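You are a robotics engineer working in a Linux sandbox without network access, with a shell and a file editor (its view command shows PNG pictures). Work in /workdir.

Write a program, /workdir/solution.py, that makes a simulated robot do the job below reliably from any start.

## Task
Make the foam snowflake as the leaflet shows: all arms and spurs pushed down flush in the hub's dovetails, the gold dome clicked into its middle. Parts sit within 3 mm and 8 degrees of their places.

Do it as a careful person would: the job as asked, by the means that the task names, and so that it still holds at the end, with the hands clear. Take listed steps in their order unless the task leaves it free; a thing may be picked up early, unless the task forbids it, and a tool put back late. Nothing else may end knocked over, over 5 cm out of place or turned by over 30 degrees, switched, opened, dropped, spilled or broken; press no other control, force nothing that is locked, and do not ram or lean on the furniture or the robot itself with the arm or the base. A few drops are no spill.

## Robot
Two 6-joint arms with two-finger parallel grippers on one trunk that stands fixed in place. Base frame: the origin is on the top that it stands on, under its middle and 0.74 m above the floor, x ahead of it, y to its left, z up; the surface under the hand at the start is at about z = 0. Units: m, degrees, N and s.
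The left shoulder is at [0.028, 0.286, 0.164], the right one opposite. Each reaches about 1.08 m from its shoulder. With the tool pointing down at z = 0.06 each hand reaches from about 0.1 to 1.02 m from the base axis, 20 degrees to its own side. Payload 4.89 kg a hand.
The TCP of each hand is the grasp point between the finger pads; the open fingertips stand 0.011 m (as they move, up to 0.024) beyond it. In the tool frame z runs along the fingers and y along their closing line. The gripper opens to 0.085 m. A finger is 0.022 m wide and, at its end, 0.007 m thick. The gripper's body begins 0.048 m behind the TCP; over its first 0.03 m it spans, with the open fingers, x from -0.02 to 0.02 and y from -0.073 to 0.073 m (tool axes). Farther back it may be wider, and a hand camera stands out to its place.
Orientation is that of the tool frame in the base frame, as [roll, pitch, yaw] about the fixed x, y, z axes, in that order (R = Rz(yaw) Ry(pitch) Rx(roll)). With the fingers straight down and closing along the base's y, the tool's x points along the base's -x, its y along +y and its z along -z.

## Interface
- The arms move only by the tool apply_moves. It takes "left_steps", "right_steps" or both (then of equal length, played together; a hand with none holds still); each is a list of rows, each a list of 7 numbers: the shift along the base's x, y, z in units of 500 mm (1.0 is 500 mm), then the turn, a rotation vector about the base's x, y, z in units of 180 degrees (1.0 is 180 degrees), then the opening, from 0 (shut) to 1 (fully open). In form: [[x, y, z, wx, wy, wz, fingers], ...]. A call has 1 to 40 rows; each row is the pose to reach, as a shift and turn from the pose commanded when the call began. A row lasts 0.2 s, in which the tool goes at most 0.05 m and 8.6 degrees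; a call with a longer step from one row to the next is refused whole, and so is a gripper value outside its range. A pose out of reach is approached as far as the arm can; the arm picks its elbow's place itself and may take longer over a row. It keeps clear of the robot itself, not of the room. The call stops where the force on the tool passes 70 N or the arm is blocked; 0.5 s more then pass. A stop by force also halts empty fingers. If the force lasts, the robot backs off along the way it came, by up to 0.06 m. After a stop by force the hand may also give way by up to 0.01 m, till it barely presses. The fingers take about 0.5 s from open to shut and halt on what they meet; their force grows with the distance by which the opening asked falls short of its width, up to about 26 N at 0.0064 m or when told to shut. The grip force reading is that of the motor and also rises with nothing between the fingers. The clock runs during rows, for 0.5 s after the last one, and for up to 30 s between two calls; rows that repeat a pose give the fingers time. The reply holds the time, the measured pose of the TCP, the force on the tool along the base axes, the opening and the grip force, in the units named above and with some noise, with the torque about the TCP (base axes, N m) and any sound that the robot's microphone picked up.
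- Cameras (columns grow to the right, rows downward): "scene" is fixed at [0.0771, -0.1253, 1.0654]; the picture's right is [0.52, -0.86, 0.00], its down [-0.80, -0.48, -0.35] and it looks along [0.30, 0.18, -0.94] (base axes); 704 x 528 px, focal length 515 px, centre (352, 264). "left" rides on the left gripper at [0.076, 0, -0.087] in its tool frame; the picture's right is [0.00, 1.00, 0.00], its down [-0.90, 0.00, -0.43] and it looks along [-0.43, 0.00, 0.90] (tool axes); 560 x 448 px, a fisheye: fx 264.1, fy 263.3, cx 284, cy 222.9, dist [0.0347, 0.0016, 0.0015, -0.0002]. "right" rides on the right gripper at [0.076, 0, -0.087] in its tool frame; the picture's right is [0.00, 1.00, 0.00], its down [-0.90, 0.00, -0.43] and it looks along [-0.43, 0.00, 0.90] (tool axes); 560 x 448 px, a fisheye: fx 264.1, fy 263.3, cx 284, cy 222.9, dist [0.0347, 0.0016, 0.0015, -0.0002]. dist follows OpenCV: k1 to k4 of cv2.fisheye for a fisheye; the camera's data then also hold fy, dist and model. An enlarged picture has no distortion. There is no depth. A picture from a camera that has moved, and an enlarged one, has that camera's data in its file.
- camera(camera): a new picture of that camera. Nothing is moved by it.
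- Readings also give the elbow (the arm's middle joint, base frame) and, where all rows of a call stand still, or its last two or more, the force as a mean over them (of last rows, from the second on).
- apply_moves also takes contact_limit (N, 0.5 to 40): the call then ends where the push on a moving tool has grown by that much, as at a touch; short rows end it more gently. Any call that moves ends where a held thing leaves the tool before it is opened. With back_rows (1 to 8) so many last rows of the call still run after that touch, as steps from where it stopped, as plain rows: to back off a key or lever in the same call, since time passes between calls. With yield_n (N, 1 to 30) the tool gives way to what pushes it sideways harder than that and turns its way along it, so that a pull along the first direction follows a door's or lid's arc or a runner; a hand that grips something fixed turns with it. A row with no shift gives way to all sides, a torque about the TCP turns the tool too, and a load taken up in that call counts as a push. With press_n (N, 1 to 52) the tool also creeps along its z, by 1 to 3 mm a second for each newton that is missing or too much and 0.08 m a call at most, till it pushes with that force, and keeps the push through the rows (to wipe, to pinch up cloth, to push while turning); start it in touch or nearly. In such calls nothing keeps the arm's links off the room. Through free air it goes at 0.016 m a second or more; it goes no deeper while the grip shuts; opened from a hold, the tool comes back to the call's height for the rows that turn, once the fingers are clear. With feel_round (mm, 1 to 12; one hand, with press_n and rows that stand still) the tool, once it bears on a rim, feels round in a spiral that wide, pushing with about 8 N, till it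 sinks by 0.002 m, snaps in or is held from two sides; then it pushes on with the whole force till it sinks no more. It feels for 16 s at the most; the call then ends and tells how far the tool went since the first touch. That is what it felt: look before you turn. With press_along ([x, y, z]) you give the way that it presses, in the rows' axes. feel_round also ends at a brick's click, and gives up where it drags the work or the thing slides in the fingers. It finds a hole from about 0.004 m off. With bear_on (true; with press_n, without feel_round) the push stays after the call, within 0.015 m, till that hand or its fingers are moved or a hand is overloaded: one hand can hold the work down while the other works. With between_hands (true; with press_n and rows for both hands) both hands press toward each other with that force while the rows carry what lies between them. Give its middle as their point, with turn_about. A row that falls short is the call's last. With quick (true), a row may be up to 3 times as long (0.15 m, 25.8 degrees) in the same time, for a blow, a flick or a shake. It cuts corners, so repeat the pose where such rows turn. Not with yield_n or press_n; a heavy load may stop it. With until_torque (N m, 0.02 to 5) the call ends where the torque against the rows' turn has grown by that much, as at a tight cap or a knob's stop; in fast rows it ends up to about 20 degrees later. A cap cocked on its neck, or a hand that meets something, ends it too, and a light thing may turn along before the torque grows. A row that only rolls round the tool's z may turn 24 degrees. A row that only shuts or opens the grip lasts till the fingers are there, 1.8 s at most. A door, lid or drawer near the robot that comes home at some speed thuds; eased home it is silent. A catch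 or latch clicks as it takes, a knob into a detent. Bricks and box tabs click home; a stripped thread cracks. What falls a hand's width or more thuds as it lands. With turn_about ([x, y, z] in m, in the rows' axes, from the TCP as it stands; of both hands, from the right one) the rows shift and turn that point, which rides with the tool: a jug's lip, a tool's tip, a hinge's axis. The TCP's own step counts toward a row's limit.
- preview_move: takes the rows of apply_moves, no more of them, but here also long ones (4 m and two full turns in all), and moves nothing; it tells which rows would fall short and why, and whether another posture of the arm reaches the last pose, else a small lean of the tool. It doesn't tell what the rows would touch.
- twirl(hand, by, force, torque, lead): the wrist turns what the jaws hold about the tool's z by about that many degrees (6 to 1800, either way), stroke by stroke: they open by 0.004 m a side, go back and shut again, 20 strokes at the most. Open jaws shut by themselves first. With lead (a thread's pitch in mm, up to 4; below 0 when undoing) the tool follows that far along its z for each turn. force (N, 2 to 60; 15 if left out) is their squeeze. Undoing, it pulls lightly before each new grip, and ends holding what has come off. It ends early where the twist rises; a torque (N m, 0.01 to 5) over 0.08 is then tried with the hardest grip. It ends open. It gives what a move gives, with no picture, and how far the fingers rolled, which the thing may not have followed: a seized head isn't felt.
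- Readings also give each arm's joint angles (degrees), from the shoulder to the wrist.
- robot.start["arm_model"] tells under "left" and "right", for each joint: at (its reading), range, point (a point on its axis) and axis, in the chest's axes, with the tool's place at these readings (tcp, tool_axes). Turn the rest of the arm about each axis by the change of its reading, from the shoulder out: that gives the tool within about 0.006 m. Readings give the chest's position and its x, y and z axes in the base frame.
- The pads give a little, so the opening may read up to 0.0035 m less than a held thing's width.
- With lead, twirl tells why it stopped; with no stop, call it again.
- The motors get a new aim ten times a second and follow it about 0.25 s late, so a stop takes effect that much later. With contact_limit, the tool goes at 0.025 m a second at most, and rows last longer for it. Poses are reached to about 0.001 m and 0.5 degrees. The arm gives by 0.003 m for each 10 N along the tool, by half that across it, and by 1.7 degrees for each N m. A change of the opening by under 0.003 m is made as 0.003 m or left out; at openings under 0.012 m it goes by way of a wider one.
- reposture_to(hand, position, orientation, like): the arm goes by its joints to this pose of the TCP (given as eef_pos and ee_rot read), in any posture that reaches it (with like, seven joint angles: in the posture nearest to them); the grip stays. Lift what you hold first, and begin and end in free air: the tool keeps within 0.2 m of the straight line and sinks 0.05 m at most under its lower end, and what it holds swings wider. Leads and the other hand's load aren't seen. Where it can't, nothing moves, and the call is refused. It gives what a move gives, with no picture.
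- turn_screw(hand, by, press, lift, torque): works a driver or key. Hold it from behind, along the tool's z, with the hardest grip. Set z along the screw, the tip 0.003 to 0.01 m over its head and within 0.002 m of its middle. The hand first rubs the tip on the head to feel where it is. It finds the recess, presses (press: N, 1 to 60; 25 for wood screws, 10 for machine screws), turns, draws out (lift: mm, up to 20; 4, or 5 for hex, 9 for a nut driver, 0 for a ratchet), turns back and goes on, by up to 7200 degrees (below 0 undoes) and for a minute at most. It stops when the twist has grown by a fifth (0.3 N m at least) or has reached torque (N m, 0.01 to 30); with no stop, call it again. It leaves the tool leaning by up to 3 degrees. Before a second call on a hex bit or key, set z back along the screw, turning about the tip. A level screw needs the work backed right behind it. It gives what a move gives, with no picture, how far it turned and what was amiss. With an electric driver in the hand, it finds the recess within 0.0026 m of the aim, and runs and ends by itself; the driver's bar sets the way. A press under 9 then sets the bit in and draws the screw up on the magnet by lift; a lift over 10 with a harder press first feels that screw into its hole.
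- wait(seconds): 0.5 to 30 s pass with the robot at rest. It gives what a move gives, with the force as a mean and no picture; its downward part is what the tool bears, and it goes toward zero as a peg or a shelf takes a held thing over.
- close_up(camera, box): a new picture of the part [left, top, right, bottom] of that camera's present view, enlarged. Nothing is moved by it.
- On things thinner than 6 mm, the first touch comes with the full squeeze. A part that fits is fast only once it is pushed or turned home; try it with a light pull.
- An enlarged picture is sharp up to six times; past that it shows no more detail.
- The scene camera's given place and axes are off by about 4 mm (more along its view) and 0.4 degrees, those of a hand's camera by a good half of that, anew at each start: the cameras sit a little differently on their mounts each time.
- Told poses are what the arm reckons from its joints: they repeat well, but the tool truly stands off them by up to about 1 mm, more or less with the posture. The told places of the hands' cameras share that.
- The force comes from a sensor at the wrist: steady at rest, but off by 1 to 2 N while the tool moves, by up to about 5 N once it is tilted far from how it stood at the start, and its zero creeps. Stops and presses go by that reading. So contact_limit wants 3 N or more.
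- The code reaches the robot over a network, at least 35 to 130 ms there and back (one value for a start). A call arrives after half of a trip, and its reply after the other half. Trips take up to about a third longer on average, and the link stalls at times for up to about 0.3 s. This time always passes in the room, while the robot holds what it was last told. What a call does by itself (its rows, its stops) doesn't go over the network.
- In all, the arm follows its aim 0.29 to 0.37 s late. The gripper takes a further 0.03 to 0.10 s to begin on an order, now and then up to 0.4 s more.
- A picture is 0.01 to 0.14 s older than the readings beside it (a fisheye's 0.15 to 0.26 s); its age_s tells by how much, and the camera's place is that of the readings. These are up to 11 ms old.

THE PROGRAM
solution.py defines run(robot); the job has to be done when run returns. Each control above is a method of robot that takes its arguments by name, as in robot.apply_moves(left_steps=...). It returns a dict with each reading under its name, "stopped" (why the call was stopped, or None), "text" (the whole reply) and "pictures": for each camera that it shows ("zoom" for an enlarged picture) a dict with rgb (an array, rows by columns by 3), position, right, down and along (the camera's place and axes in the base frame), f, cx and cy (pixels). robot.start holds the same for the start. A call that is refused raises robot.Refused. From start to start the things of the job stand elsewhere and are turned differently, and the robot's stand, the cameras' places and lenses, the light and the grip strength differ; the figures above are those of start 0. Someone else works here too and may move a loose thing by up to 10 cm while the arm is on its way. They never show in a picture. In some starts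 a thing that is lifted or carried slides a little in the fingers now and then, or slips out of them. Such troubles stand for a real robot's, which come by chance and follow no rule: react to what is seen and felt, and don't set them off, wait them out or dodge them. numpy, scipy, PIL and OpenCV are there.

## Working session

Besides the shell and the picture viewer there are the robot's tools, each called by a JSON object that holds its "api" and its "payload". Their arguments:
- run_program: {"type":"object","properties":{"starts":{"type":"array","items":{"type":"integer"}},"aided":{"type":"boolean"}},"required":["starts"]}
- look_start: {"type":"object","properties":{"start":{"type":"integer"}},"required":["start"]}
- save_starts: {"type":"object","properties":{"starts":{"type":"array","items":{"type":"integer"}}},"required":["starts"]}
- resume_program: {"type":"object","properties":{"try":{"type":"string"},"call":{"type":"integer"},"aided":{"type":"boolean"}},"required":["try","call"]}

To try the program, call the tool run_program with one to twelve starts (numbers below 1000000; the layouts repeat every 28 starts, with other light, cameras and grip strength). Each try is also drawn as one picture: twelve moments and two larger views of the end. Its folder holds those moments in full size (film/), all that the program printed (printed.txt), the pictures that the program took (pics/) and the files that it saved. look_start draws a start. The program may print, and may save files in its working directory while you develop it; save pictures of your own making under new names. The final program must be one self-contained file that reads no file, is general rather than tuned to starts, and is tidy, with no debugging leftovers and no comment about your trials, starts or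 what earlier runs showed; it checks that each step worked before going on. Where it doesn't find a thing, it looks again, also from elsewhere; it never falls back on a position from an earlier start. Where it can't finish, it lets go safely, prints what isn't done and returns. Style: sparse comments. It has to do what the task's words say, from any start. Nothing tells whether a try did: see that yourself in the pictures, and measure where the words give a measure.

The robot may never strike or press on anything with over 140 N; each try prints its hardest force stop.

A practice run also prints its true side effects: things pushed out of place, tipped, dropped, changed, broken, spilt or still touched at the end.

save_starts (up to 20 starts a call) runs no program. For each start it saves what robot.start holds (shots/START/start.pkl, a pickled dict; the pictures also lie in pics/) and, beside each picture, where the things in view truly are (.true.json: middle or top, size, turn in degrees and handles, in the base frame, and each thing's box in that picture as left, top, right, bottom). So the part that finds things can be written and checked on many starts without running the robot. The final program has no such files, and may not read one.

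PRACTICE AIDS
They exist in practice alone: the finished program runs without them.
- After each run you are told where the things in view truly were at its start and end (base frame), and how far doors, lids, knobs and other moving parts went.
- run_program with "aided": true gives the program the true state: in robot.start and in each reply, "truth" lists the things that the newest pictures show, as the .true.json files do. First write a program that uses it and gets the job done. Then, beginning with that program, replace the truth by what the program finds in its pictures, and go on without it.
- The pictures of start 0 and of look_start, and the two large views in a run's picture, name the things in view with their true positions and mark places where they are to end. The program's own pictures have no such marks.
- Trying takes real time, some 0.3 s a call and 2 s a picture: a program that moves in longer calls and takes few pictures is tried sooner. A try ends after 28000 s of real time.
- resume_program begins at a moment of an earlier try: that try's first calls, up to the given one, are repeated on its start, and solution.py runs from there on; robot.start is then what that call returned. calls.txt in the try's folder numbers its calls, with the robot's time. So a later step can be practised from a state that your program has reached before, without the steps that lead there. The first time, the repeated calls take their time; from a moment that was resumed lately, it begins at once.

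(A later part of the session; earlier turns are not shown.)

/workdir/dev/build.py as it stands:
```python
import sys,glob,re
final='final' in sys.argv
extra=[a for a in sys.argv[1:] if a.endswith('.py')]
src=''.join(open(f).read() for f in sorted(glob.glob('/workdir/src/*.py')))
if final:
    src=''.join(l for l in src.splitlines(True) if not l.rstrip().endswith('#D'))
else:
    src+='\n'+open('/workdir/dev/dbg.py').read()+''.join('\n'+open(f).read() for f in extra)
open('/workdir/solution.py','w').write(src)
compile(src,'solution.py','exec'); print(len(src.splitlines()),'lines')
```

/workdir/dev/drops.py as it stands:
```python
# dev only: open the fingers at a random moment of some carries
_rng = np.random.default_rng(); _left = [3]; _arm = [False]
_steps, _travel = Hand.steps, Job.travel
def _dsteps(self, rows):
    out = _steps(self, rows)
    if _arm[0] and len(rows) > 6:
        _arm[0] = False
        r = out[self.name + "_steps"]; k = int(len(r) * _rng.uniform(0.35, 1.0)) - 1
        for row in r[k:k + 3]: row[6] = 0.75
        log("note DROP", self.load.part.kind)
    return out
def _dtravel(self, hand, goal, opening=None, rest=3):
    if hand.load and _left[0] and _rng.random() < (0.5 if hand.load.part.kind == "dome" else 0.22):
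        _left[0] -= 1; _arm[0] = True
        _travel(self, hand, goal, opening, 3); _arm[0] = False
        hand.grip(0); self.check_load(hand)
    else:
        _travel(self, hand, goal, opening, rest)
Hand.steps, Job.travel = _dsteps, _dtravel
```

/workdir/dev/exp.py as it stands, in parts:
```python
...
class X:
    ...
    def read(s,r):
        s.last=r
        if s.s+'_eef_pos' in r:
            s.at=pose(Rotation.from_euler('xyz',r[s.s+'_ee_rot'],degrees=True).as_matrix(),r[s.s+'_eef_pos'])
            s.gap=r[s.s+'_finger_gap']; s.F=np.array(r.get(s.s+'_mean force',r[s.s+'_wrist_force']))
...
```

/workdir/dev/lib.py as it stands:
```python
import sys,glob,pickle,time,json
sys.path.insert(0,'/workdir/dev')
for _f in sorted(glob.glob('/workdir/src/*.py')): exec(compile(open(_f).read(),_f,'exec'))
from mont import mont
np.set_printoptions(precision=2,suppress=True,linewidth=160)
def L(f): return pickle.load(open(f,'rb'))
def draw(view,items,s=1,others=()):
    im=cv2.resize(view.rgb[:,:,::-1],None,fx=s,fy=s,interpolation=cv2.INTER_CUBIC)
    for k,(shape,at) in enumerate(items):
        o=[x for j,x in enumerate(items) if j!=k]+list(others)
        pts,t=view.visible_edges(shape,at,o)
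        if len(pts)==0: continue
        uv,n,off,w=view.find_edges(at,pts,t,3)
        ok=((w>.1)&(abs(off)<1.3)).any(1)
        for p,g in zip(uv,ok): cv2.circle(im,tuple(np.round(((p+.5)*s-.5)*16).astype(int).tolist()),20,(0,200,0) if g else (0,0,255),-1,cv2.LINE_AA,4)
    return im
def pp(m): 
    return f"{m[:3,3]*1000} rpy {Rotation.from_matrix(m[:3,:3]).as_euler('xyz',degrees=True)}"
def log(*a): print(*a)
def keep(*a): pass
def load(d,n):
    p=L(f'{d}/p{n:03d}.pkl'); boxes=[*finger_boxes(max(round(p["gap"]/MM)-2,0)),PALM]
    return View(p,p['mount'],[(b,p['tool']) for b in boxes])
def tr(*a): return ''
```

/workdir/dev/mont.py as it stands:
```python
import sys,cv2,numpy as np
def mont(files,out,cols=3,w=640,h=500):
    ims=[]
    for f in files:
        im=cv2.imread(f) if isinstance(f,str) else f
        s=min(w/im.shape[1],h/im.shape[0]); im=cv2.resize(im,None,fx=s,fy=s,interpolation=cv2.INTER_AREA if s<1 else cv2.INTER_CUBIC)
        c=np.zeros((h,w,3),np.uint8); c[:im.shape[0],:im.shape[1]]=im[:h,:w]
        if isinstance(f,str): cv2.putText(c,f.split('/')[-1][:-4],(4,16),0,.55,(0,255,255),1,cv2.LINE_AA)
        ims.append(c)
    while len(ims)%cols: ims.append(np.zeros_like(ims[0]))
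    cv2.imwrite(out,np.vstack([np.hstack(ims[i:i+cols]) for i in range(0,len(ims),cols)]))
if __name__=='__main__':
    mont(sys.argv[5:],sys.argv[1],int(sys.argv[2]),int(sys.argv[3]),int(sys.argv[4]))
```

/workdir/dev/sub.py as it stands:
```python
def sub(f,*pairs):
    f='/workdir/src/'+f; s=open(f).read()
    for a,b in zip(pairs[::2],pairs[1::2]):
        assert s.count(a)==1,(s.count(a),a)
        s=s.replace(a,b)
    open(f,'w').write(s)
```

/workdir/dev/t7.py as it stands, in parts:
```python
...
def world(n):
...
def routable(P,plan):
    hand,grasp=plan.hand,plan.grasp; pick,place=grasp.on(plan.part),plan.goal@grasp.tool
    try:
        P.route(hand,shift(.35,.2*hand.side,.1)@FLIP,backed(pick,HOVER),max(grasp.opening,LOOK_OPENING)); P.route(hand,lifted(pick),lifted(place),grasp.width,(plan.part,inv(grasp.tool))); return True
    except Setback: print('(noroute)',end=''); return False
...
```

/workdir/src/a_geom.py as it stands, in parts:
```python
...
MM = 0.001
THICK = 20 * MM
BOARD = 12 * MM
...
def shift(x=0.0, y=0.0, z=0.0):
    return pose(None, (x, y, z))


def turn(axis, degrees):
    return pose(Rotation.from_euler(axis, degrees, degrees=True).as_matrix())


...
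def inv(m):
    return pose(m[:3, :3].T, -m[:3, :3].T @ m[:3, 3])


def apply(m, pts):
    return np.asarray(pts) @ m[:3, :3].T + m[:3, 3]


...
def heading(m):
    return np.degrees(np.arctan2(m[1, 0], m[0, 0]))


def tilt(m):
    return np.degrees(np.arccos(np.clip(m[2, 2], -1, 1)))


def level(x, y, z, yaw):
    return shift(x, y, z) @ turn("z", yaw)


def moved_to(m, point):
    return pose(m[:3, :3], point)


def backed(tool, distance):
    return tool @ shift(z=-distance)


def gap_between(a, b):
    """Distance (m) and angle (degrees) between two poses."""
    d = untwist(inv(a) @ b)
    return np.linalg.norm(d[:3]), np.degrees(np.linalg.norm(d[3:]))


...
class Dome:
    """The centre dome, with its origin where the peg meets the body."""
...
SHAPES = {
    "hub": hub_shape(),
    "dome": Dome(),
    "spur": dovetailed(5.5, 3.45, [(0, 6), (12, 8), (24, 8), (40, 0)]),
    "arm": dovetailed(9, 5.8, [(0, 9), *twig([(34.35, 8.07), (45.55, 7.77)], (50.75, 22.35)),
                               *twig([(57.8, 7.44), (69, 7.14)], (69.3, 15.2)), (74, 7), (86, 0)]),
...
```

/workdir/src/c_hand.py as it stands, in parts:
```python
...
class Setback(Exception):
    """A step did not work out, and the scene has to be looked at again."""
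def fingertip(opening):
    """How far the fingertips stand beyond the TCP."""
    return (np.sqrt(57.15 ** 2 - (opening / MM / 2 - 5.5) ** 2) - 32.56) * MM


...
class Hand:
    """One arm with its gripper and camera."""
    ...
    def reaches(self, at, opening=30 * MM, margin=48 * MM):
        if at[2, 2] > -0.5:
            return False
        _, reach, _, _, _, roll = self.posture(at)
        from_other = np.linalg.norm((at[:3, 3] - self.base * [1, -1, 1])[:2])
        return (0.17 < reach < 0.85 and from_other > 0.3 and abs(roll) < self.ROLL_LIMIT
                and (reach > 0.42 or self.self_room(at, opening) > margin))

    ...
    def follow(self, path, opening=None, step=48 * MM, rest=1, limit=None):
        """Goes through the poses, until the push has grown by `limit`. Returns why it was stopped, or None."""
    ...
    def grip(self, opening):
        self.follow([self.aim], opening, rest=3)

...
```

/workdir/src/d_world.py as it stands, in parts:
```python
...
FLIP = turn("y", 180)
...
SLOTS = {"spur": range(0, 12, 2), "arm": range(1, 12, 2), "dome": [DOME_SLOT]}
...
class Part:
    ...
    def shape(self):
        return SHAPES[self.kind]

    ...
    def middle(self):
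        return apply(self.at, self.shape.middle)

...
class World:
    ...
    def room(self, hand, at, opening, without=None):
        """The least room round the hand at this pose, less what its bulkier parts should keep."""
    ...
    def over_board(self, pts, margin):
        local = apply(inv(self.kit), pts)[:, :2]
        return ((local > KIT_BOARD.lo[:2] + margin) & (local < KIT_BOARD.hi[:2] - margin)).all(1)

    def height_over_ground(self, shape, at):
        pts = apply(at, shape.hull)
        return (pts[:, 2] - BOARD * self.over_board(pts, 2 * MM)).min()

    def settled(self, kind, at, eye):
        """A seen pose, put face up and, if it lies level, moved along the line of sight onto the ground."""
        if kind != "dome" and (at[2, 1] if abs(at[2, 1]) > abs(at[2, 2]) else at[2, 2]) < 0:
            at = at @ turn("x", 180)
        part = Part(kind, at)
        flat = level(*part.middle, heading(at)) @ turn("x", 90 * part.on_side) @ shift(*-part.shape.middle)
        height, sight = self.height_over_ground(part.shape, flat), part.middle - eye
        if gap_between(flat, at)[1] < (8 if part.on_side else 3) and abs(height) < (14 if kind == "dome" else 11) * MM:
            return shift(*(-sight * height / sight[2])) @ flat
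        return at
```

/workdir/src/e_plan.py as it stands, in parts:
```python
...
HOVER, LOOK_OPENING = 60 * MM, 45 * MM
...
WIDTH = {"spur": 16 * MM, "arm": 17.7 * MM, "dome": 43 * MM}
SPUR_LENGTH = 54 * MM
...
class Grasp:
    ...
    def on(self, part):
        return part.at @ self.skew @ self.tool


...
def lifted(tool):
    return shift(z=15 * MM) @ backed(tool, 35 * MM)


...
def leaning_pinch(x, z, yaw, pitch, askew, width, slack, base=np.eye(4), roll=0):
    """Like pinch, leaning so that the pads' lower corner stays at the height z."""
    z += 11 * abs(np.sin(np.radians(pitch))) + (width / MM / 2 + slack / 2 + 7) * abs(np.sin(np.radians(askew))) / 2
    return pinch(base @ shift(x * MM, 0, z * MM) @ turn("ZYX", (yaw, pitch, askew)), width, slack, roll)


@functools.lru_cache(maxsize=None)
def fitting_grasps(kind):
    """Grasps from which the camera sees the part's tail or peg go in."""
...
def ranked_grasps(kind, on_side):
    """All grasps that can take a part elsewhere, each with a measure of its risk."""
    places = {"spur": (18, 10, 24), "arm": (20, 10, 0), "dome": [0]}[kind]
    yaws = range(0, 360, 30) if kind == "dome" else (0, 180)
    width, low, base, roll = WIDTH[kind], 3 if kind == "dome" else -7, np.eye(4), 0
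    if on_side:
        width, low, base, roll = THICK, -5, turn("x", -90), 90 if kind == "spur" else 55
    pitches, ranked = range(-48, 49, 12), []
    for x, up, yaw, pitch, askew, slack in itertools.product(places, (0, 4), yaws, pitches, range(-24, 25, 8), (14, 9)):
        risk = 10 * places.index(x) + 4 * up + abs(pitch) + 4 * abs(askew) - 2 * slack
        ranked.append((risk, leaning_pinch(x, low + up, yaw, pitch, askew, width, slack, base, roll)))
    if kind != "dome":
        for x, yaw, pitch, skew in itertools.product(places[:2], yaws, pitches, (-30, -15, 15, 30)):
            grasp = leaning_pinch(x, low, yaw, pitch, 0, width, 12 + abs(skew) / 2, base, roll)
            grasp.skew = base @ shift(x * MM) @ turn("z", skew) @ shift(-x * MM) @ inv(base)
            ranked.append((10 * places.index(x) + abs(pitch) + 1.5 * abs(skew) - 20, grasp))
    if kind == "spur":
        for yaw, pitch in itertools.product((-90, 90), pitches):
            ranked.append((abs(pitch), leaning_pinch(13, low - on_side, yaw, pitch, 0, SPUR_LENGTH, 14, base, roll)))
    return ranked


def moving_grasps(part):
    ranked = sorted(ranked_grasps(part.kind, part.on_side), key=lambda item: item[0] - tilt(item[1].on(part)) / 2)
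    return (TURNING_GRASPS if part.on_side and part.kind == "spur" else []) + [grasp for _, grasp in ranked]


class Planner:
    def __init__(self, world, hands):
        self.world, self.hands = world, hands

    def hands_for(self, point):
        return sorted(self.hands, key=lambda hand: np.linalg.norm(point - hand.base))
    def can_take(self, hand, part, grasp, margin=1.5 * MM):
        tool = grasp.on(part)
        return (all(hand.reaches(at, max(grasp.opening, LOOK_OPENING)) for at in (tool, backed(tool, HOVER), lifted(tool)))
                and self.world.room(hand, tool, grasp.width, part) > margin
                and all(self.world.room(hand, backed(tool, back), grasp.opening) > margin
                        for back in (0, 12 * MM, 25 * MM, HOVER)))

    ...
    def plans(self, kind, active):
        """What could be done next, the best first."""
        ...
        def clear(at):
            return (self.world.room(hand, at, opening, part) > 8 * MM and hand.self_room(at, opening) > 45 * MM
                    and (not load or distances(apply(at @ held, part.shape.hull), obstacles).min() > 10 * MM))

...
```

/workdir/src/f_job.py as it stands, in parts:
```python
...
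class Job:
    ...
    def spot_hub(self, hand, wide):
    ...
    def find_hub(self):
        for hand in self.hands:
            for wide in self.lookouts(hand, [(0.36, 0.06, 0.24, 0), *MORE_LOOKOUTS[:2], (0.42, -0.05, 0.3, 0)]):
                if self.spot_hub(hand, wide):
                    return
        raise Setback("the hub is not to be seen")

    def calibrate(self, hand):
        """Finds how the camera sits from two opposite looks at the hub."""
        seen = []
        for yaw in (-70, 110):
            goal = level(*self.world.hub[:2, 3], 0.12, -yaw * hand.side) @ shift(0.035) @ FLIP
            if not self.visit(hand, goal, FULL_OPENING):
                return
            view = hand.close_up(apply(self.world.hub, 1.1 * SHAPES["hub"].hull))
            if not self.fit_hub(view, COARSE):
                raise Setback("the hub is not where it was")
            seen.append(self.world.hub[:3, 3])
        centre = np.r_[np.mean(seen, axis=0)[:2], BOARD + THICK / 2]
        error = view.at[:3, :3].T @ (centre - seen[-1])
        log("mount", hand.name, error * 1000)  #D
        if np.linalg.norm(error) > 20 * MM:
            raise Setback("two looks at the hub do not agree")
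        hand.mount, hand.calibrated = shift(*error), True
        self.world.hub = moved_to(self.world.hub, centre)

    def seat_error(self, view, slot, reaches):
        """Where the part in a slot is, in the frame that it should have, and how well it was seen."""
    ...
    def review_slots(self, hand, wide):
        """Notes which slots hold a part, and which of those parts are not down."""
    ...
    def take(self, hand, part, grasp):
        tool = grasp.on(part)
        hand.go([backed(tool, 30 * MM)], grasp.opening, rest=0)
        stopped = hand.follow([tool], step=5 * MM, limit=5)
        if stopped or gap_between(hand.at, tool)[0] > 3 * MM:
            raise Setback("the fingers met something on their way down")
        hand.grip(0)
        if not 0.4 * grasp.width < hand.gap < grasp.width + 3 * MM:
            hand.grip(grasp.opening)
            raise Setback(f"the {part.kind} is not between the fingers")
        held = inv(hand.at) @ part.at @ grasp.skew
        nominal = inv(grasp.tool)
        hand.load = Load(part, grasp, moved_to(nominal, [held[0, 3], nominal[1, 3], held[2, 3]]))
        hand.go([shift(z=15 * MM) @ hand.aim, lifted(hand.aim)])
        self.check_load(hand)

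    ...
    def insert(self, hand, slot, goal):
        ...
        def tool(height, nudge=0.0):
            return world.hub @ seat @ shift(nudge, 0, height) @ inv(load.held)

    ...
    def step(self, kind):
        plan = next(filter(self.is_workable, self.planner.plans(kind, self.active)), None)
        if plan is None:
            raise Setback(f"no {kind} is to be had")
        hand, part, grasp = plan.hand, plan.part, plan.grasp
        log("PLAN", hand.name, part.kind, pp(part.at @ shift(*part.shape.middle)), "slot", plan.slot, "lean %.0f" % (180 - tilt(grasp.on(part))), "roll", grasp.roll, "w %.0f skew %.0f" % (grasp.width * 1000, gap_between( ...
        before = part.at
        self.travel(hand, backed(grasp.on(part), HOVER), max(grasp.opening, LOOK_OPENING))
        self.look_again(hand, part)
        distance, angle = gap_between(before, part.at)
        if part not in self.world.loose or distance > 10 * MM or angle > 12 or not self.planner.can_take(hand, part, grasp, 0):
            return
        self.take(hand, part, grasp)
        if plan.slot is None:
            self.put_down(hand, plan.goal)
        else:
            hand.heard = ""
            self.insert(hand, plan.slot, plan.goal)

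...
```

```bash
cd /workdir && cat > /tmp/p.py <<'E'
import sys; sys.path.insert(0,'/workdir/dev')
from sub import sub
sub('e_plan.py',
'''    if kind == "spur":
        for yaw, pitch in itertools.product((-90, 90), pitches):
            ranked.append((abs(pitch), leaning_pinch(13, low - on_side, yaw, pitch, 0, SPUR_LENGTH, 14, base, roll)))
    return ranked
''','''    if kind == "spur":
        for yaw, pitch, aside in itertools.product((-90, 90), pitches, (0, -6, 6)):
            grasp = leaning_pinch(13, low - on_side, yaw, pitch, 0, SPUR_LENGTH, 14, base @ shift(y=aside * MM), roll)
            if bites(grasp, [[40 * MM, 0, 0], [-14 * MM, 0, 0]], 1.5 * MM):
                ranked.append((abs(pitch) + 3 * abs(aside), grasp))
    return ranked
''',
'''        ranked.append((risk, leaning_pinch(x, low + up, yaw, pitch, askew, width, slack, base, roll)))
''','''        grasp = leaning_pinch(x, low + up, yaw, pitch, askew, width, slack, base, roll)
        if bites(grasp, apply(base, [[x * MM, side * width / 2, top] for side in (-1, 1)]), 5 * MM):
            ranked.append((risk, grasp))
''',
'''    width, low, base, roll = WIDTH[kind], 3 if kind == "dome" else -7, np.eye(4), 0
    if on_side:
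        width, low, base, roll = THICK, -5, turn("x", -90), 90 if kind == "spur" else 55
''','''    width, top, low, base, roll = WIDTH[kind], THICK / 2, -7, np.eye(4), 0
    if kind == "dome":
        top, low = Dome.SKIRT + 3 * MM, 3
    if on_side:
        width, top, low, base, roll = THICK, WIDTH[kind] / 2, -5, turn("x", -90), 90 if kind == "spur" else 55
''',
'''@functools.lru_cache(maxsize=None)
def fitting_grasps(kind):''','''def bites(grasp, points, depth):
    """Do the pads reach so far past these points of the part?"""
    local = apply(inv(grasp.tool), points)
    return (local[:, 2] < fingertip(grasp.width - 4 * MM) - depth).all() and (np.abs(local[:, 0]) < 10 * MM).all()


@functools.lru_cache(maxsize=None)
def fitting_grasps(kind):''',
'''        self.world, self.hands = world, hands
''','''        self.world, self.hands = world, hands
        self.failed = []  # tool poses in which the fingers got no hold
''',
'''        tool = grasp.on(part)
        return (all(''','''        tool = grasp.on(part)
        if any(np.less(gap_between(tool, other), (6 * MM, 10)).all() for other in self.failed):
            return False
        return (all(''')
sub('d_world.py',
'''        return (pts[:, 2] - BOARD * self.over_board(pts, 2 * MM)).min()
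''','''        return (pts[:, 2] - BOARD * self.over_board(pts, 7 * MM)).min()
''',
'''        height, sight = self.height_over_ground(part.shape, flat), part.middle - eye
''','''        ground = BOARD * self.over_board([part.middle], -3 * MM)[0]
        height, sight = apply(flat, part.shape.hull)[:, 2].min() - ground, part.middle - eye
''')
sub('f_job.py',
'''        stopped = hand.follow([tool], step=5 * MM, limit=5)
        if stopped or gap_between(hand.at, tool)[0] > 3 * MM:
            raise Setback("the fingers met something on their way down")
        hand.grip(0)
        if not 0.4 * grasp.width < hand.gap < grasp.width + 3 * MM:
            hand.grip(grasp.opening)
''','''        stopped = all(hand.follow([tool], step=5 * MM, limit=5) for _ in range(2))
        if stopped or gap_between(hand.at, tool)[0] > 3 * MM:
            self.planner.failed.append(tool)
            raise Setback("the fingers met something on their way down")
        hand.grip(0)
        if not 0.4 * grasp.width < hand.gap < grasp.width + 3 * MM:
            self.planner.failed.append(tool)
            hand.grip(grasp.opening)
''',
'''        if plan is None:
''','''        if plan is None:
            self.planner.failed.clear()
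''',
'''        self.world.hub = moved_to(self.world.hub, centre)
''','''        self.world.hub = moved_to(self.world.hub, centre)
        self.world.kit = level(*centre[:2], 0, (heading(self.world.kit) + heading(self.world.hub)) / 2)
''',
'''                if self.spot_hub(hand, wide):
                    return self.review_slots(hand, wide)
''','''                if self.spot_hub(hand, wide):
                    if hand.calibrated and np.linalg.norm((self.world.hub - self.world.kit)[:2, 3]) > 2.5 * MM:
                        self.world.kit = level(*self.world.hub[:2, 3], 0, heading(self.world.hub))
                    return self.review_slots(hand, wide)
''')
E
python /tmp/p.py; cat > dev/t15.py <<'E'
from t7 import *
for k,s in itertools.product(SLOTS,(False,True)):
    if not(k=='dome' and s): print(k,s,len(ranked_grasps(k,s)),sum(g.width>.05 for _,g in ranked_grasps(k,s)))
rng=np.random.default_rng(int(sys.argv[1])); bad=0
for i in range(int(sys.argv[2])):
    W=World(); hx,hy=rng.choice([.327,.377]),rng.choice([-.02,.03,.08]); W.hub=shift(hx,hy,.022); W.kit=shift(hx,hy)
    k=rng.choice(['spur','spur','arm']); side=rng.random()<.5; S=SHAPES[k]
    W.seated=set(range(0,8,2)) if k=='spur' else set(range(0,12,2))|{1,7}
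    yaw=rng.choice([90,-90,rng.uniform(-180,180)])
    at=level(0,hy+rng.uniform(-.36,.36),0,yaw)@turn('x',90*side if k=='spur' else 0)@shift(*-S.middle)
    p=apply(at,S.hull); at=shift(hx-.158-p[:,0].max()-rng.choice([0,.002,.006]),0,-p[:,2].min())@at
    part=Part(k,at); W.loose=[part]
    H=[Hand(None,s,{s+"_ee_rot":[180,0,180],s+"_eef_pos":[.4,0,.3]}) for s in('left','right')]; P=Planner(W,H); t0=time.time()
    p=next(filter(lambda p:routable(P,p),P.plans(k,H[0])),None)
    if p is None: bad+=1; print('STUCK',k,part.middle.round(3),round(yaw),part.on_side,'%.0fs'%(time.time()-t0))
    elif len(sys.argv)>3: print(k,part.middle.round(3),round(yaw),part.on_side,f'lean{180-tilt(p.grasp.on(p.part)):.0f} w{p.grasp.width*1000:.0f} sk{gap_between(np.eye(4),p.grasp.skew)[1]:.0f}')
print('bad',bad)
E
cd dev && (python t15.py 1 40 > /tmp/a.txt & cd /workdir && python dev/t7.py | grep -c STUCK; wait; cat /tmp/a.txt)
```

```text
5
spur False 922 34
spur True 414 30
arm False 840 0
arm True 480 0
dome False 16 0
STUCK spur [0.14 0.44 0.01] -174 False 0s
bad 1
```

```bash
cd /workdir && python dev/t7.py | grep STUCK | cut -c1-300; python - <<'E'
import sys; sys.path.insert(0,'dev')
from lib import *
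for k,side in (('dome',False),('spur',False),('spur',True),('arm',False)):
  print(k,side)
  width, top, low, base = WIDTH[k], THICK / 2, -7, np.eye(4)
  if k=='dome': top,low=Dome.SKIRT+3*MM,3
  if side: width, top, low, base = THICK, WIDTH[k] / 2, -5, turn("x", -90)
  x=0 if k=='dome' else 18
  for pitch in (0,24,36,48):
    o=[]
    for askew in (0,8,16,24):
        g=leaning_pinch(x,low,0,pitch,askew,width,14,base)
        l=apply(inv(g.tool),apply(base, [[x * MM, s * width / 2, top] for s in (-1, 1)]))
        o.append('%.1f/%.1f'%((fingertip(width-4*MM)-l[:,2].max())*1000,abs(l[:,0]).max()*1000))
    print('  ',pitch,o)
E
```

```text
1 16 1.3s rllrl[l spur [0.3  0.46] t0 lean12 roll0 w16 sk0]lllrl[l arm [0.26 0.31] t0 lean12 roll0 w18 sk0]lSTUCK arm [([0.213, 0.431, 0.02], 24)]
2 16 0.5s rrllrSTUCK spur [([0.191, 0.403, 0.008], 90)]
3 16 1.6s rrrrl[r spur [ 0.18 -0.19] t0 lean12 roll0 w16 sk0]rrrll[r arm [ 0.28 -0.36] t0 lean24 roll0 w18 sk0]rSTUCK arm [([0.186, 0.342, 0.018], 9)]
5 16 5.3s lrrrrrrrll[l arm [0.21 0.16] t24 lean28 roll0 w18 sk0]lSTUCK arm [([0.193, -0.314, 0.018], 9)]
27 16 1.1s llll[l spur [0.18 0.35] t0 lean24 roll0 w16 sk0]lSTUCK spur [([0.202, -0.274, 0.008], 90)]
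dome False
   0 ['9.7/0.0', '4.2/0.0', '-1.3/0.0', '-6.5/0.0']
   24 ['4.8/2.1', '-0.5/1.1', '-5.6/0.1', '-10.4/0.8']
   36 ['2.6/1.9', '-2.4/0.4', '-7.2/1.0', '-11.7/2.3']
   48 ['1.0/1.1', '-3.6/0.7', '-8.1/2.5', '-12.2/4.2']
spur False
   0 ['17.0/0.0', '14.2/0.0', '11.2/0.0', '8.2/0.0']
   24 ['11.4/5.1', '8.8/4.5', '6.1/3.9', '3.5/3.3']
   36 ['8.5/6.2', '6.1/5.3', '3.6/4.4', '1.2/3.6']
   48 ['5.9/6.6', '3.7/5.4', '1.5/4.3', '-0.6/3.2']
spur True
   0 ['13.0/0.0', '9.8/0.0', '6.6/0.0', '3.3/0.0']
   24 ['7.8/3.5', '4.8/2.8', '1.8/2.1', '-1.0/1.5']
   36 ['5.3/3.8', '2.5/2.9', '-0.2/1.9', '-2.8/1.0']
   48 ['3.2/3.6', '0.7/2.3', '-1.8/1.1', '-4.1/0.0']
arm False
   0 ['17.0/0.0', '14.0/0.0', '10.9/0.0', '7.7/0.0']
   24 ['11.4/5.1', '8.7/4.4', '5.8/3.8', '3.0/3.2']
   36 ['8.5/6.2', '5.9/5.3', '3.3/4.3', '0.8/3.5']
   48 ['5.9/6.6', '3.6/5.4', '1.2/4.2', '-1.0/3.1']
```

```bash
cd /workdir && cat > /tmp/p.py <<'E'
import sys; sys.path.insert(0,'/workdir/dev')
from sub import sub
sub('e_plan.py',
'''def bites(grasp, points, depth):
    """Do the pads reach so far past these points of the part?"""
    local = apply(inv(grasp.tool), points)
    return (local[:, 2] < fingertip(grasp.width - 4 * MM) - depth).all() and (np.abs(local[:, 0]) < 10 * MM).all()
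''','''def bites(grasp, sides, depth):
    """Does each pad reach so far past one of the points on its side of the part?"""
    x, _, z = np.moveaxis(apply(inv(grasp.tool), sides), -1, 0)
    return ((z < fingertip(grasp.width - 4 * MM) - depth) & (np.abs(x) < 10.5 * MM)).any(1).all()
''',
'''        if bites(grasp, apply(base, [[x * MM, side * width / 2, top] for side in (-1, 1)]), 5 * MM):
''','''        if bites(grasp, apply(base @ shift(x * MM), rims), 4.5 * MM):
''',
'''    pitches, ranked = range(-48, 49, 12), []
''','''    rims = [[[x * (kind != "dome"), side * width / 2, top] for x in np.arange(-20, 21) * MM] for side in (-1, 1)]
    pitches, ranked = range(-48, 49, 12), []
''',
'''[[40 * MM, 0, 0], [-14 * MM, 0, 0]], 1.5 * MM)''','''[[[40 * MM, 0, 0]], [[-14 * MM, 0, 0]]], 1.5 * MM)''',
'''        top, low = Dome.SKIRT + 3 * MM, 3
''','''        top, low = Dome.SKIRT + 5 * MM, 3
''')
E
python /tmp/p.py; cd dev && (python t15.py 1 60 > /tmp/a.txt & cd /workdir && python dev/t7.py | grep STUCK | cut -c1-250; wait; cat /tmp/a.txt)
```

```text
2 16 0.8s rrllrSTUCK spur [([0.191, 0.403, 0.008], 90)]
spur False 1690 34
spur True 1158 30
arm False 1584 0
arm True 1284 0
dome False 40 0
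STUCK spur [0.14 0.44 0.01] -174 False 0s
STUCK spur [ 0.16 -0.32  0.01] 90 True 1s
STUCK arm [ 0.14 -0.38  0.01] 90 False 0s
bad 3
```

```bash
cd /workdir && grep -A12 "PLAN left spur \[19" runs/017_start2/log.txt | cut -c1-200 | head -14; cat > /tmp/q.py <<'E'
import sys; sys.path.insert(0,'/workdir/dev')
import lib
from t7 import *
W=world(2); H=[Hand(None,s,{s+"_ee_rot":[180,0,180],s+"_eef_pos":[.4,0,.3]}) for s in('left','right')]; P=Planner(W,H)
part=[p for p in W.loose if p.on_side][0]; W.loose=[p for p in W.loose if p is part or p.kind!='spur']
print(pp(part.at)); print([(p.kind,p.middle.round(3).tolist()) for p in W.loose if np.linalg.norm(p.middle-part.middle)<.12])
ob=lib.bites; lib.bites=lambda *a:True; ranked_grasps.cache_clear()
base=turn('x',-90); rims=apply(base,[[[x,s*.01,.008] for x in np.arange(0,34)*MM] for s in(-1,1)])
n=0
for g in moving_grasps(part):
    if P.can_take(H[0],part,g):
        d=max([d for d in np.arange(-3,14,.5) if ob(g,rims,d*MM)],default=-9)
        print((inv(base)@g.tool@FLIP)[:3,3].round(3),Rotation.from_matrix((inv(base)@g.tool@FLIP)[:3,:3]).as_euler('ZYX',degrees=True).round(),g.width,g.opening,'skew %.0f'%gap_between(np.eye(4),g.skew)[1],d); n+=1
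        if n>12: break
E
python /tmp/q.py
```

```text
 230 PLAN left spur [191.47 395.51  17.78] rpy [  88.54   -7.55 -117.35] slot None lean 36 roll 90 w 20 skew 0 [262.92 401.65  20.  ] rpy [  90.    0. -120.]
 235    mv l [231.3 417.2  90. ] err [-0.32  0.14 -0.04 -0.08  0.05  0.02] F [1.2 1.2 1.3] gap 45.6 
 235    pic 64 l (560, 560)
 235    again spur [-3.1   3.27  0.17] rpy [-0.96 -4.25 -0.17] TRUE [191. 403.   8.] yaw -118 tilt 90 seen-true [ 1.15 -3.87 12.6 ] 0.17
 235    pic 65 l (448, 560)
 235    pic 66 l (560, 560)
 235    pic 67 l (560, 560)
 235 identify spur [191.47 395.51  17.78] 0.98 [190.74 402.84   8.  ] rpy [  90.      0.   -118.23]TRUE [191. 403.   8.] yaw -118 tilt 90 seen-true [-0.26 -0.16  0.  ]
 235 PLAN left spur [190.74 402.84   8.  ] rpy [  90.      0.   -118.23] slot None lean 52 roll 90 w 20 skew 0 [262.92 379.14  20.  ] rpy [ 90.   0. 120.]
 239    mv l [252.5 430.3  94.8] err [ 0.37  0.11  0.35  0.2  -0.15  0.05] F [0.7 1.7 1. ] gap 45.6 
 243    mv l [243.3 427.1  71.3] err [-0.22 -0.57  0.18 -0.25 -0.02  0.04] F [1.1 2.  1.2] gap 45.6 
 243    pic 68 l (560, 560)
 243    again spur [ 0.84 -1.49 -0.37] rpy [-0.19  0.08  5.9 ] TRUE [191. 403.   8.] yaw -118 tilt 90 seen-true [-0.28 -1.02 -0.15] 0.87
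 244    mv l [222.9 414.2  53.4] err [ 0.08 -0.36 -0.08  0.06  0.1  -0.22] F [1.3 1.5 0.9] gap 34.3 
[197.1  414.48   8.  ] rpy [  90.    0. -118.]
[('spur', [0.191, 0.403, 0.008])]
[0.01 0.01 0.03] [180.  48.  24.] 0.02 0.034 skew 0 0.5
[0.01 0.01 0.03] [180.  48.  24.] 0.02 0.029 skew 0 1.0
```

```bash
cd /workdir && cat > /tmp/q.py <<'E'
import sys; sys.path.insert(0,'/workdir/dev')
import lib
from t7 import *
W=world(2); H=[Hand(None,s,{s+"_ee_rot":[180,0,180],s+"_eef_pos":[.4,0,.3]}) for s in('left','right')]; P=Planner(W,H)
part=[p for p in W.loose if p.on_side][0]; W.loose=[p for p in W.loose if p is part or p.kind!='spur']
print(W.kit[:2,3])
base=turn('x',-90); rims=apply(base,[[[x,s*.01,.008] for x in np.arange(0,34)*MM] for s in(-1,1)])
out=[]
for x,yaw,pitch,askew,skew,sl in itertools.product((10,18,24),(0,180),(-56,-48,-36,36,48,56),(-16,-8,0,8,16),(-45,-30,-15,0,15,30,45),(9,14)):
    g=leaning_pinch(x,-5,yaw,pitch,askew,THICK,sl+abs(skew)/2,base,90); g.skew=base @ shift(x * MM) @ turn("z", skew) @ shift(-x * MM) @ inv(base)
    if P.can_take(H[0],part,g):
        d=max([d for d in np.arange(-3,14,.5) if bites(g,rims,d*MM)],default=-9)
        out.append((d,x,yaw,pitch,askew,skew,sl,round(W.room(H[0],g.on(part),g.opening)*1000,1)))
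for o in sorted(out,reverse=True)[:12]: print(o)
print(len(out))
for yaw,pitch,aside,sl in itertools.product((-90,90),(-56,-48,-36,36,48,56),(0,-6,6),(14,8)):
    g=leaning_pinch(13,-6,yaw,pitch,0,SPUR_LENGTH,sl,base@shift(y=aside*MM),90); t=g.on(part)
    if all(H[0].reaches(a,g.opening) for a in (t,backed(t,HOVER),lifted(t))): print('e2e',yaw,pitch,aside,sl,[round(W.room(H[0],backed(t,b),g.opening)*1000,1) for b in (0,.012,.025)])
E
python /tmp/q.py
```

```text
[0.38 0.08]
(np.float64(13.5), 24, 180, 48, 8, -30, 14, np.float64(2.2))
(np.float64(8.5), 24, 180, 48, 16, -30, 14, np.float64(2.3))
(np.float64(8.5), 24, 180, 48, 16, -45, 9, np.float64(2.8))
(np.float64(8.5), 18, 180, 48, 16, -45, 9, np.float64(1.8))
(np.float64(7.5), 24, 180, 48, 16, -45, 14, np.float64(3.6))
(np.float64(7.5), 18, 180, 48, 16, -45, 14, np.float64(2.6))
(np.float64(7.5), 10, 180, 48, 8, -45, 9, np.float64(2.2))
(np.float64(7.5), 10, 180, 48, -8, -45, 14, np.float64(1.9))
(np.float64(7.5), 10, 180, 48, -8, -45, 9, np.float64(1.8))
(np.float64(7.5), 10, 180, 36, 8, -45, 14, np.float64(2.1))
(np.float64(7.5), 10, 180, 36, 8, -45, 9, np.float64(2.0))
(np.float64(7.0), 18, 180, 36, 16, -30, 9, np.float64(1.9))
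21
e2e -90 -48 0 14 [np.float64(-13.6), np.float64(-9.6), np.float64(-0.0)]
e2e -90 -48 0 8 [np.float64(-13.6), np.float64(-9.6), np.float64(-0.0)]
e2e -90 -48 -6 14 [np.float64(-12.3), np.float64(-12.3), np.float64(-3.6)]
e2e -90 -48 -6 8 [np.float64(-12.3), np.float64(-12.3), np.float64(-3.6)]
e2e -90 -48 6 14 [np.float64(-12.4), np.float64(-5.6), np.float64(3.1)]
e2e -90 -48 6 8 [np.float64(-12.4), np.float64(-5.6), np.float64(3.1)]
e2e -90 -36 0 14 [np.float64(-4.4), np.float64(3.1), np.float64(13.6)]
e2e -90 -36 0 8 [np.float64(-4.4), np.float64(1.8), np.float64(12.3)]
e2e -90 -36 -6 14 [np.float64(-4.4), np.float64(3.1), np.float64(13.6)]
e2e -90 -36 -6 8 [np.float64(-4.4), np.float64(1.8), np.float64(12.3)]
e2e -90 -36 6 14 [np.float64(-5.4), np.float64(3.1), np.float64(13.6)]
e2e -90 -36 6 8 [np.float64(-4.9), np.float64(1.8), np.float64(12.3)]
e2e 90 36 0 14 [np.float64(-3.2), np.float64(3.1), np.float64(13.6)]
e2e 90 36 0 8 [np.float64(-1.9), np.float64(1.8), np.float64(12.3)]
e2e 90 36 -6 14 [np.float64(0.2), np.float64(3.1), np.float64(13.6)]
e2e 90 36 -6 8 [np.float64(1.1), np.float64(1.8), np.float64(12.3)]
e2e 90 36 6 14 [np.float64(-5.4), np.float64(3.1), np.float64(13.6)]
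e2e 90 36 6 8 [np.float64(-4.9), np.float64(1.8), np.float64(12.3)]
e2e 90 48 0 14 [np.float64(-2.9), np.float64(0.8), np.float64(9.5)]
e2e 90 48 0 8 [np.float64(-2.9), np.float64(-0.2), np.float64(8.5)]
e2e 90 48 -6 14 [np.float64(-0.1), np.float64(0.8), np.float64(9.5)]
e2e 90 48 -6 8 [np.float64(-0.0), np.float64(-0.2), np.float64(8.5)]
e2e 90 48 6 14 [np.float64(-4.8), np.float64(0.8), np.float64(9.5)]
e2e 90 48 6 8 [np.float64(-5.8), np.float64(-0.2), np.float64(8.5)]
e2e 90 56 0 14 [np.float64(-6.9), np.float64(-9.3), np.float64(-2.1)]
e2e 90 56 0 8 [np.float64(-6.9), np.float64(-9.3), np.float64(-2.1)]
e2e 90 56 -6 14 [np.float64(-6.9), np.float64(-6.4), np.float64(-2.1)]
e2e 90 56 -6 8 [np.float64(-6.9), np.float64(-6.4), np.float64(-2.1)]
e2e 90 56 6 14 [np.float64(-8.3), np.float64(-9.3), np.float64(-2.1)]
e2e 90 56 6 8 [np.float64(-8.3), np.float64(-9.3), np.float64(-2.1)]
```

```bash
cd /workdir && python - <<'E'
s=open('/workdir/src/e_plan.py').read()
a=s.index('def bites('); b=s.index('@functools.lru_cache(maxsize=None)\ndef fitting_grasps')
s=s[:a]+'''def bite(grasp, sides):
    """How far both pads reach past the part, given as points on each of its two sides."""
    x, _, z = np.moveaxis(apply(inv(grasp.tool), sides), -1, 0)
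    return np.where(np.abs(x) < 10.5 * MM, fingertip(grasp.width - 4 * MM) - z, -1).max(1).min()


'''+s[b:]
a=s.index('@functools.lru_cache(maxsize=None)\ndef ranked_grasps'); b=s.index('def moving_grasps')
s=s[:a]+'''@functools.lru_cache(maxsize=None)
def ranked_grasps(kind, on_side):
    """All grasps that can take a part elsewhere, each with a measure of its risk."""
    places = {"spur": (18, 10, 24), "arm": (20, 10, 0), "dome": [0]}[kind]
    yaws = range(0, 360, 30) if kind == "dome" else (0, 180)
    width, top, low, base, roll = WIDTH[kind], THICK / 2, -7, np.eye(4), 0
    if kind == "dome":
        top, low = Dome.SKIRT + 5 * MM, 3
    if on_side:
        width, top, low, base, roll = THICK, WIDTH[kind] / 2, -5, turn("x", -90), 90 if kind == "spur" else 55
    rims = [[[x * (kind != "dome"), side * width / 2, top] for x in np.arange(-16, 17) * MM] for side in (-1, 1)]
    styles = [(0, up, slack, -2 * slack) for up in (0, 4) for slack in (14, 9)]
    styles += [(skew, 0, 12 + abs(skew) / 2, 1.5 * abs(skew) - 20) for skew in (-30, -15, 15, 30) if kind != "dome"]
    pitches, ranked = range(-48, 49, 12), []
    for x, yaw, pitch, askew in itertools.product(places, yaws, pitches, range(-24, 25, 8)):
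        for skew, up, slack, risk in styles:
            grasp = leaning_pinch(x, low + up, yaw, pitch, askew, width, slack, base, roll)
            pivot = base @ shift(x * MM)
            grasp.skew = pivot @ turn("z", skew) @ inv(pivot)
            depth = bite(grasp, apply(pivot, rims))
            risk += 10 * places.index(x) + 4 * up + abs(pitch) + (8 if skew else 4) * abs(askew)
            if depth > (4.5 * MM if skew else 0):
                ranked.append((risk + 60 * (depth < 4.5 * MM), grasp))
    if kind == "spur":
        for yaw, pitch, aside in itertools.product((-90, 90), pitches, (0, -6, 6)):
            grasp = leaning_pinch(13, low - on_side, yaw, pitch, 0, SPUR_LENGTH, 14, base @ shift(y=aside * MM), roll)
            if bite(grasp, [[[40 * MM, 0, 0]], [[-14 * MM, 0, 0]]]) > 1.5 * MM:
                ranked.append((abs(pitch) + 3 * abs(aside), grasp))
    return ranked


'''+s[b:]
open('/workdir/src/e_plan.py','w').write(s)
E
cd dev && (python t15.py 1 60 > /tmp/a.txt & cd /workdir && python dev/t7.py > /tmp/b.txt; grep -c STUCK /tmp/b.txt; grep -E "lean(4|5)|sk[13]|w54" /tmp/b.txt | sed 's/\[[rl] [a-z]* \[[^]]*\] t[0-9]* lean[0-3]\?[0-9] roll0 w1. sk0\]/./g' | cut -c1-260; wait; cat /tmp/a.txt)
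```

```text
0
1 16 2.1s rllrl.lllrl.l[l arm [0.21 0.43] t24 lean44 roll0 w18 sk0]lr
2 16 4.1s rrllr[l spur [0.19 0.4 ] t90 lean49 roll90 w20 sk30][l spur [0.26 0.39] t90 lean25 roll22 w54 sk0]llrr.r.l.lr
5 16 1.8s lrrrrrrrll.l[r arm [ 0.19 -0.31] t9 lean39 roll0 w18 sk15]rr
9 16 3.7s rlllr[r spur [ 0.2 -0.3] t90 lean25 roll22 w54 sk0]rrrr.l.l.lr
10 16 2.8s rrl[l spur [0.32 0.16] t0 lean0 roll0 w54 sk0]l[r spur [ 0.15 -0.22] t17 lean23 roll0 w54 sk0]r.rlllrr.lr
11 16 3.2s llrll.lllrr.r[l arm [0.22 0.37] t0 lean48 roll0 w18 sk0]lr
12 16 2.3s llrr.r.lrrrr.l[l arm [0.19 0.35] t0 lean48 roll0 w18 sk0]lr
14 16 4.1s rrrrl[r spur [ 0.19 -0.01] t90 lean0 roll90 w20 sk0][r spur [ 0.26 -0.21] t90 lean25 roll158 w54 sk0]rrrrl.l.lr
15 16 2.0s llrr.r.lllrrr[l arm [0.22 0.42] t0 lean48 roll0 w18 sk0]lr
16 16 6.5s rrrr[l spur [0.2  0.08] t90 lean0 roll90 w20 sk0].l[l spur [0.4  0.26] t90 lean25 roll22 w54 sk0]lllrr.r.lr
17 16 5.8s rrrrl[l spur [0.2  0.09] t90 lean25 roll22 w54 sk0]lllrl.l.rr
18 16 5.0s rrllr[l spur [0.2  0.03] t90 lean24 roll90 w20 sk0][l spur [0.26 0.17] t90 lean25 roll22 w54 sk0]lrrl.l.l.rr
20 16 2.7s rllll.rrrlll[r arm [ 0.22 -0.34] t0 lean48 roll0 w18 sk0]rr
21 16 3.4s rllr[r spur [ 0.19 -0.24] t90 lean25 roll158 w54 sk0]r[l spur [0.21 0.34] t21 lean27 roll0 w16 sk30]lllrrr.lr
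25 16 2.8s llrl..l[l spur [0.18 0.41] t0 lean48 roll0 w54 sk0]lllrr.r.lr
26 16 1.5s rrl[l spur [0.33 0.08] t0 lean0 roll0 w54 sk0]l.r.rrrrlllr
27 16 5.6s llll.l[r spur [ 0.2  -0.27] t90 lean29 roll90 w20 sk0][r spur [ 0.26 -0.25] t90 lean25 roll22 w54 sk0]rrrrlllr
spur False 3058 34
spur True 2658 30
arm False 3024 0
arm True 2736 0
dome False 128 0
STUCK spur [0.14 0.44 0.01] -174 False 1s
STUCK arm [ 0.14 -0.38  0.01] 90 False 1s
bad 2
```

```bash
cd /workdir && python dev/build.py dev/drops.py && sed -i 's/^        if w\[1\]==.SETBACK.*/        if w[1]=="SETBACK": ev.append("!slip" if "slipped" in l else "!natslip" if "left the tool" in l else "\\n   !!line %d: %s\\n  "%(i+1," ".join(w[2:])[:60]))/' dev/sum.py && python dev/sum.py runs/022_start57
```

```text
1650 lines
022_start57 t 867 Fmax 6 load 0.58/0.83 hub 0.83/0.89 again 0.84/0.96
   rS6 {DROP spur} !slip lS0 lS10 * {bottomed 2.1} rS6 lS8 lS> * !natslip lS2 rS>F rS>F rS4 {DROP spur} !slip rS4 rA7 {DROP arm} ~thud !slip rA7 lA1 lA9 lA> rA5 lA> lA3 lA> lA> * !natslip lA11 rD12 * ~snap
```

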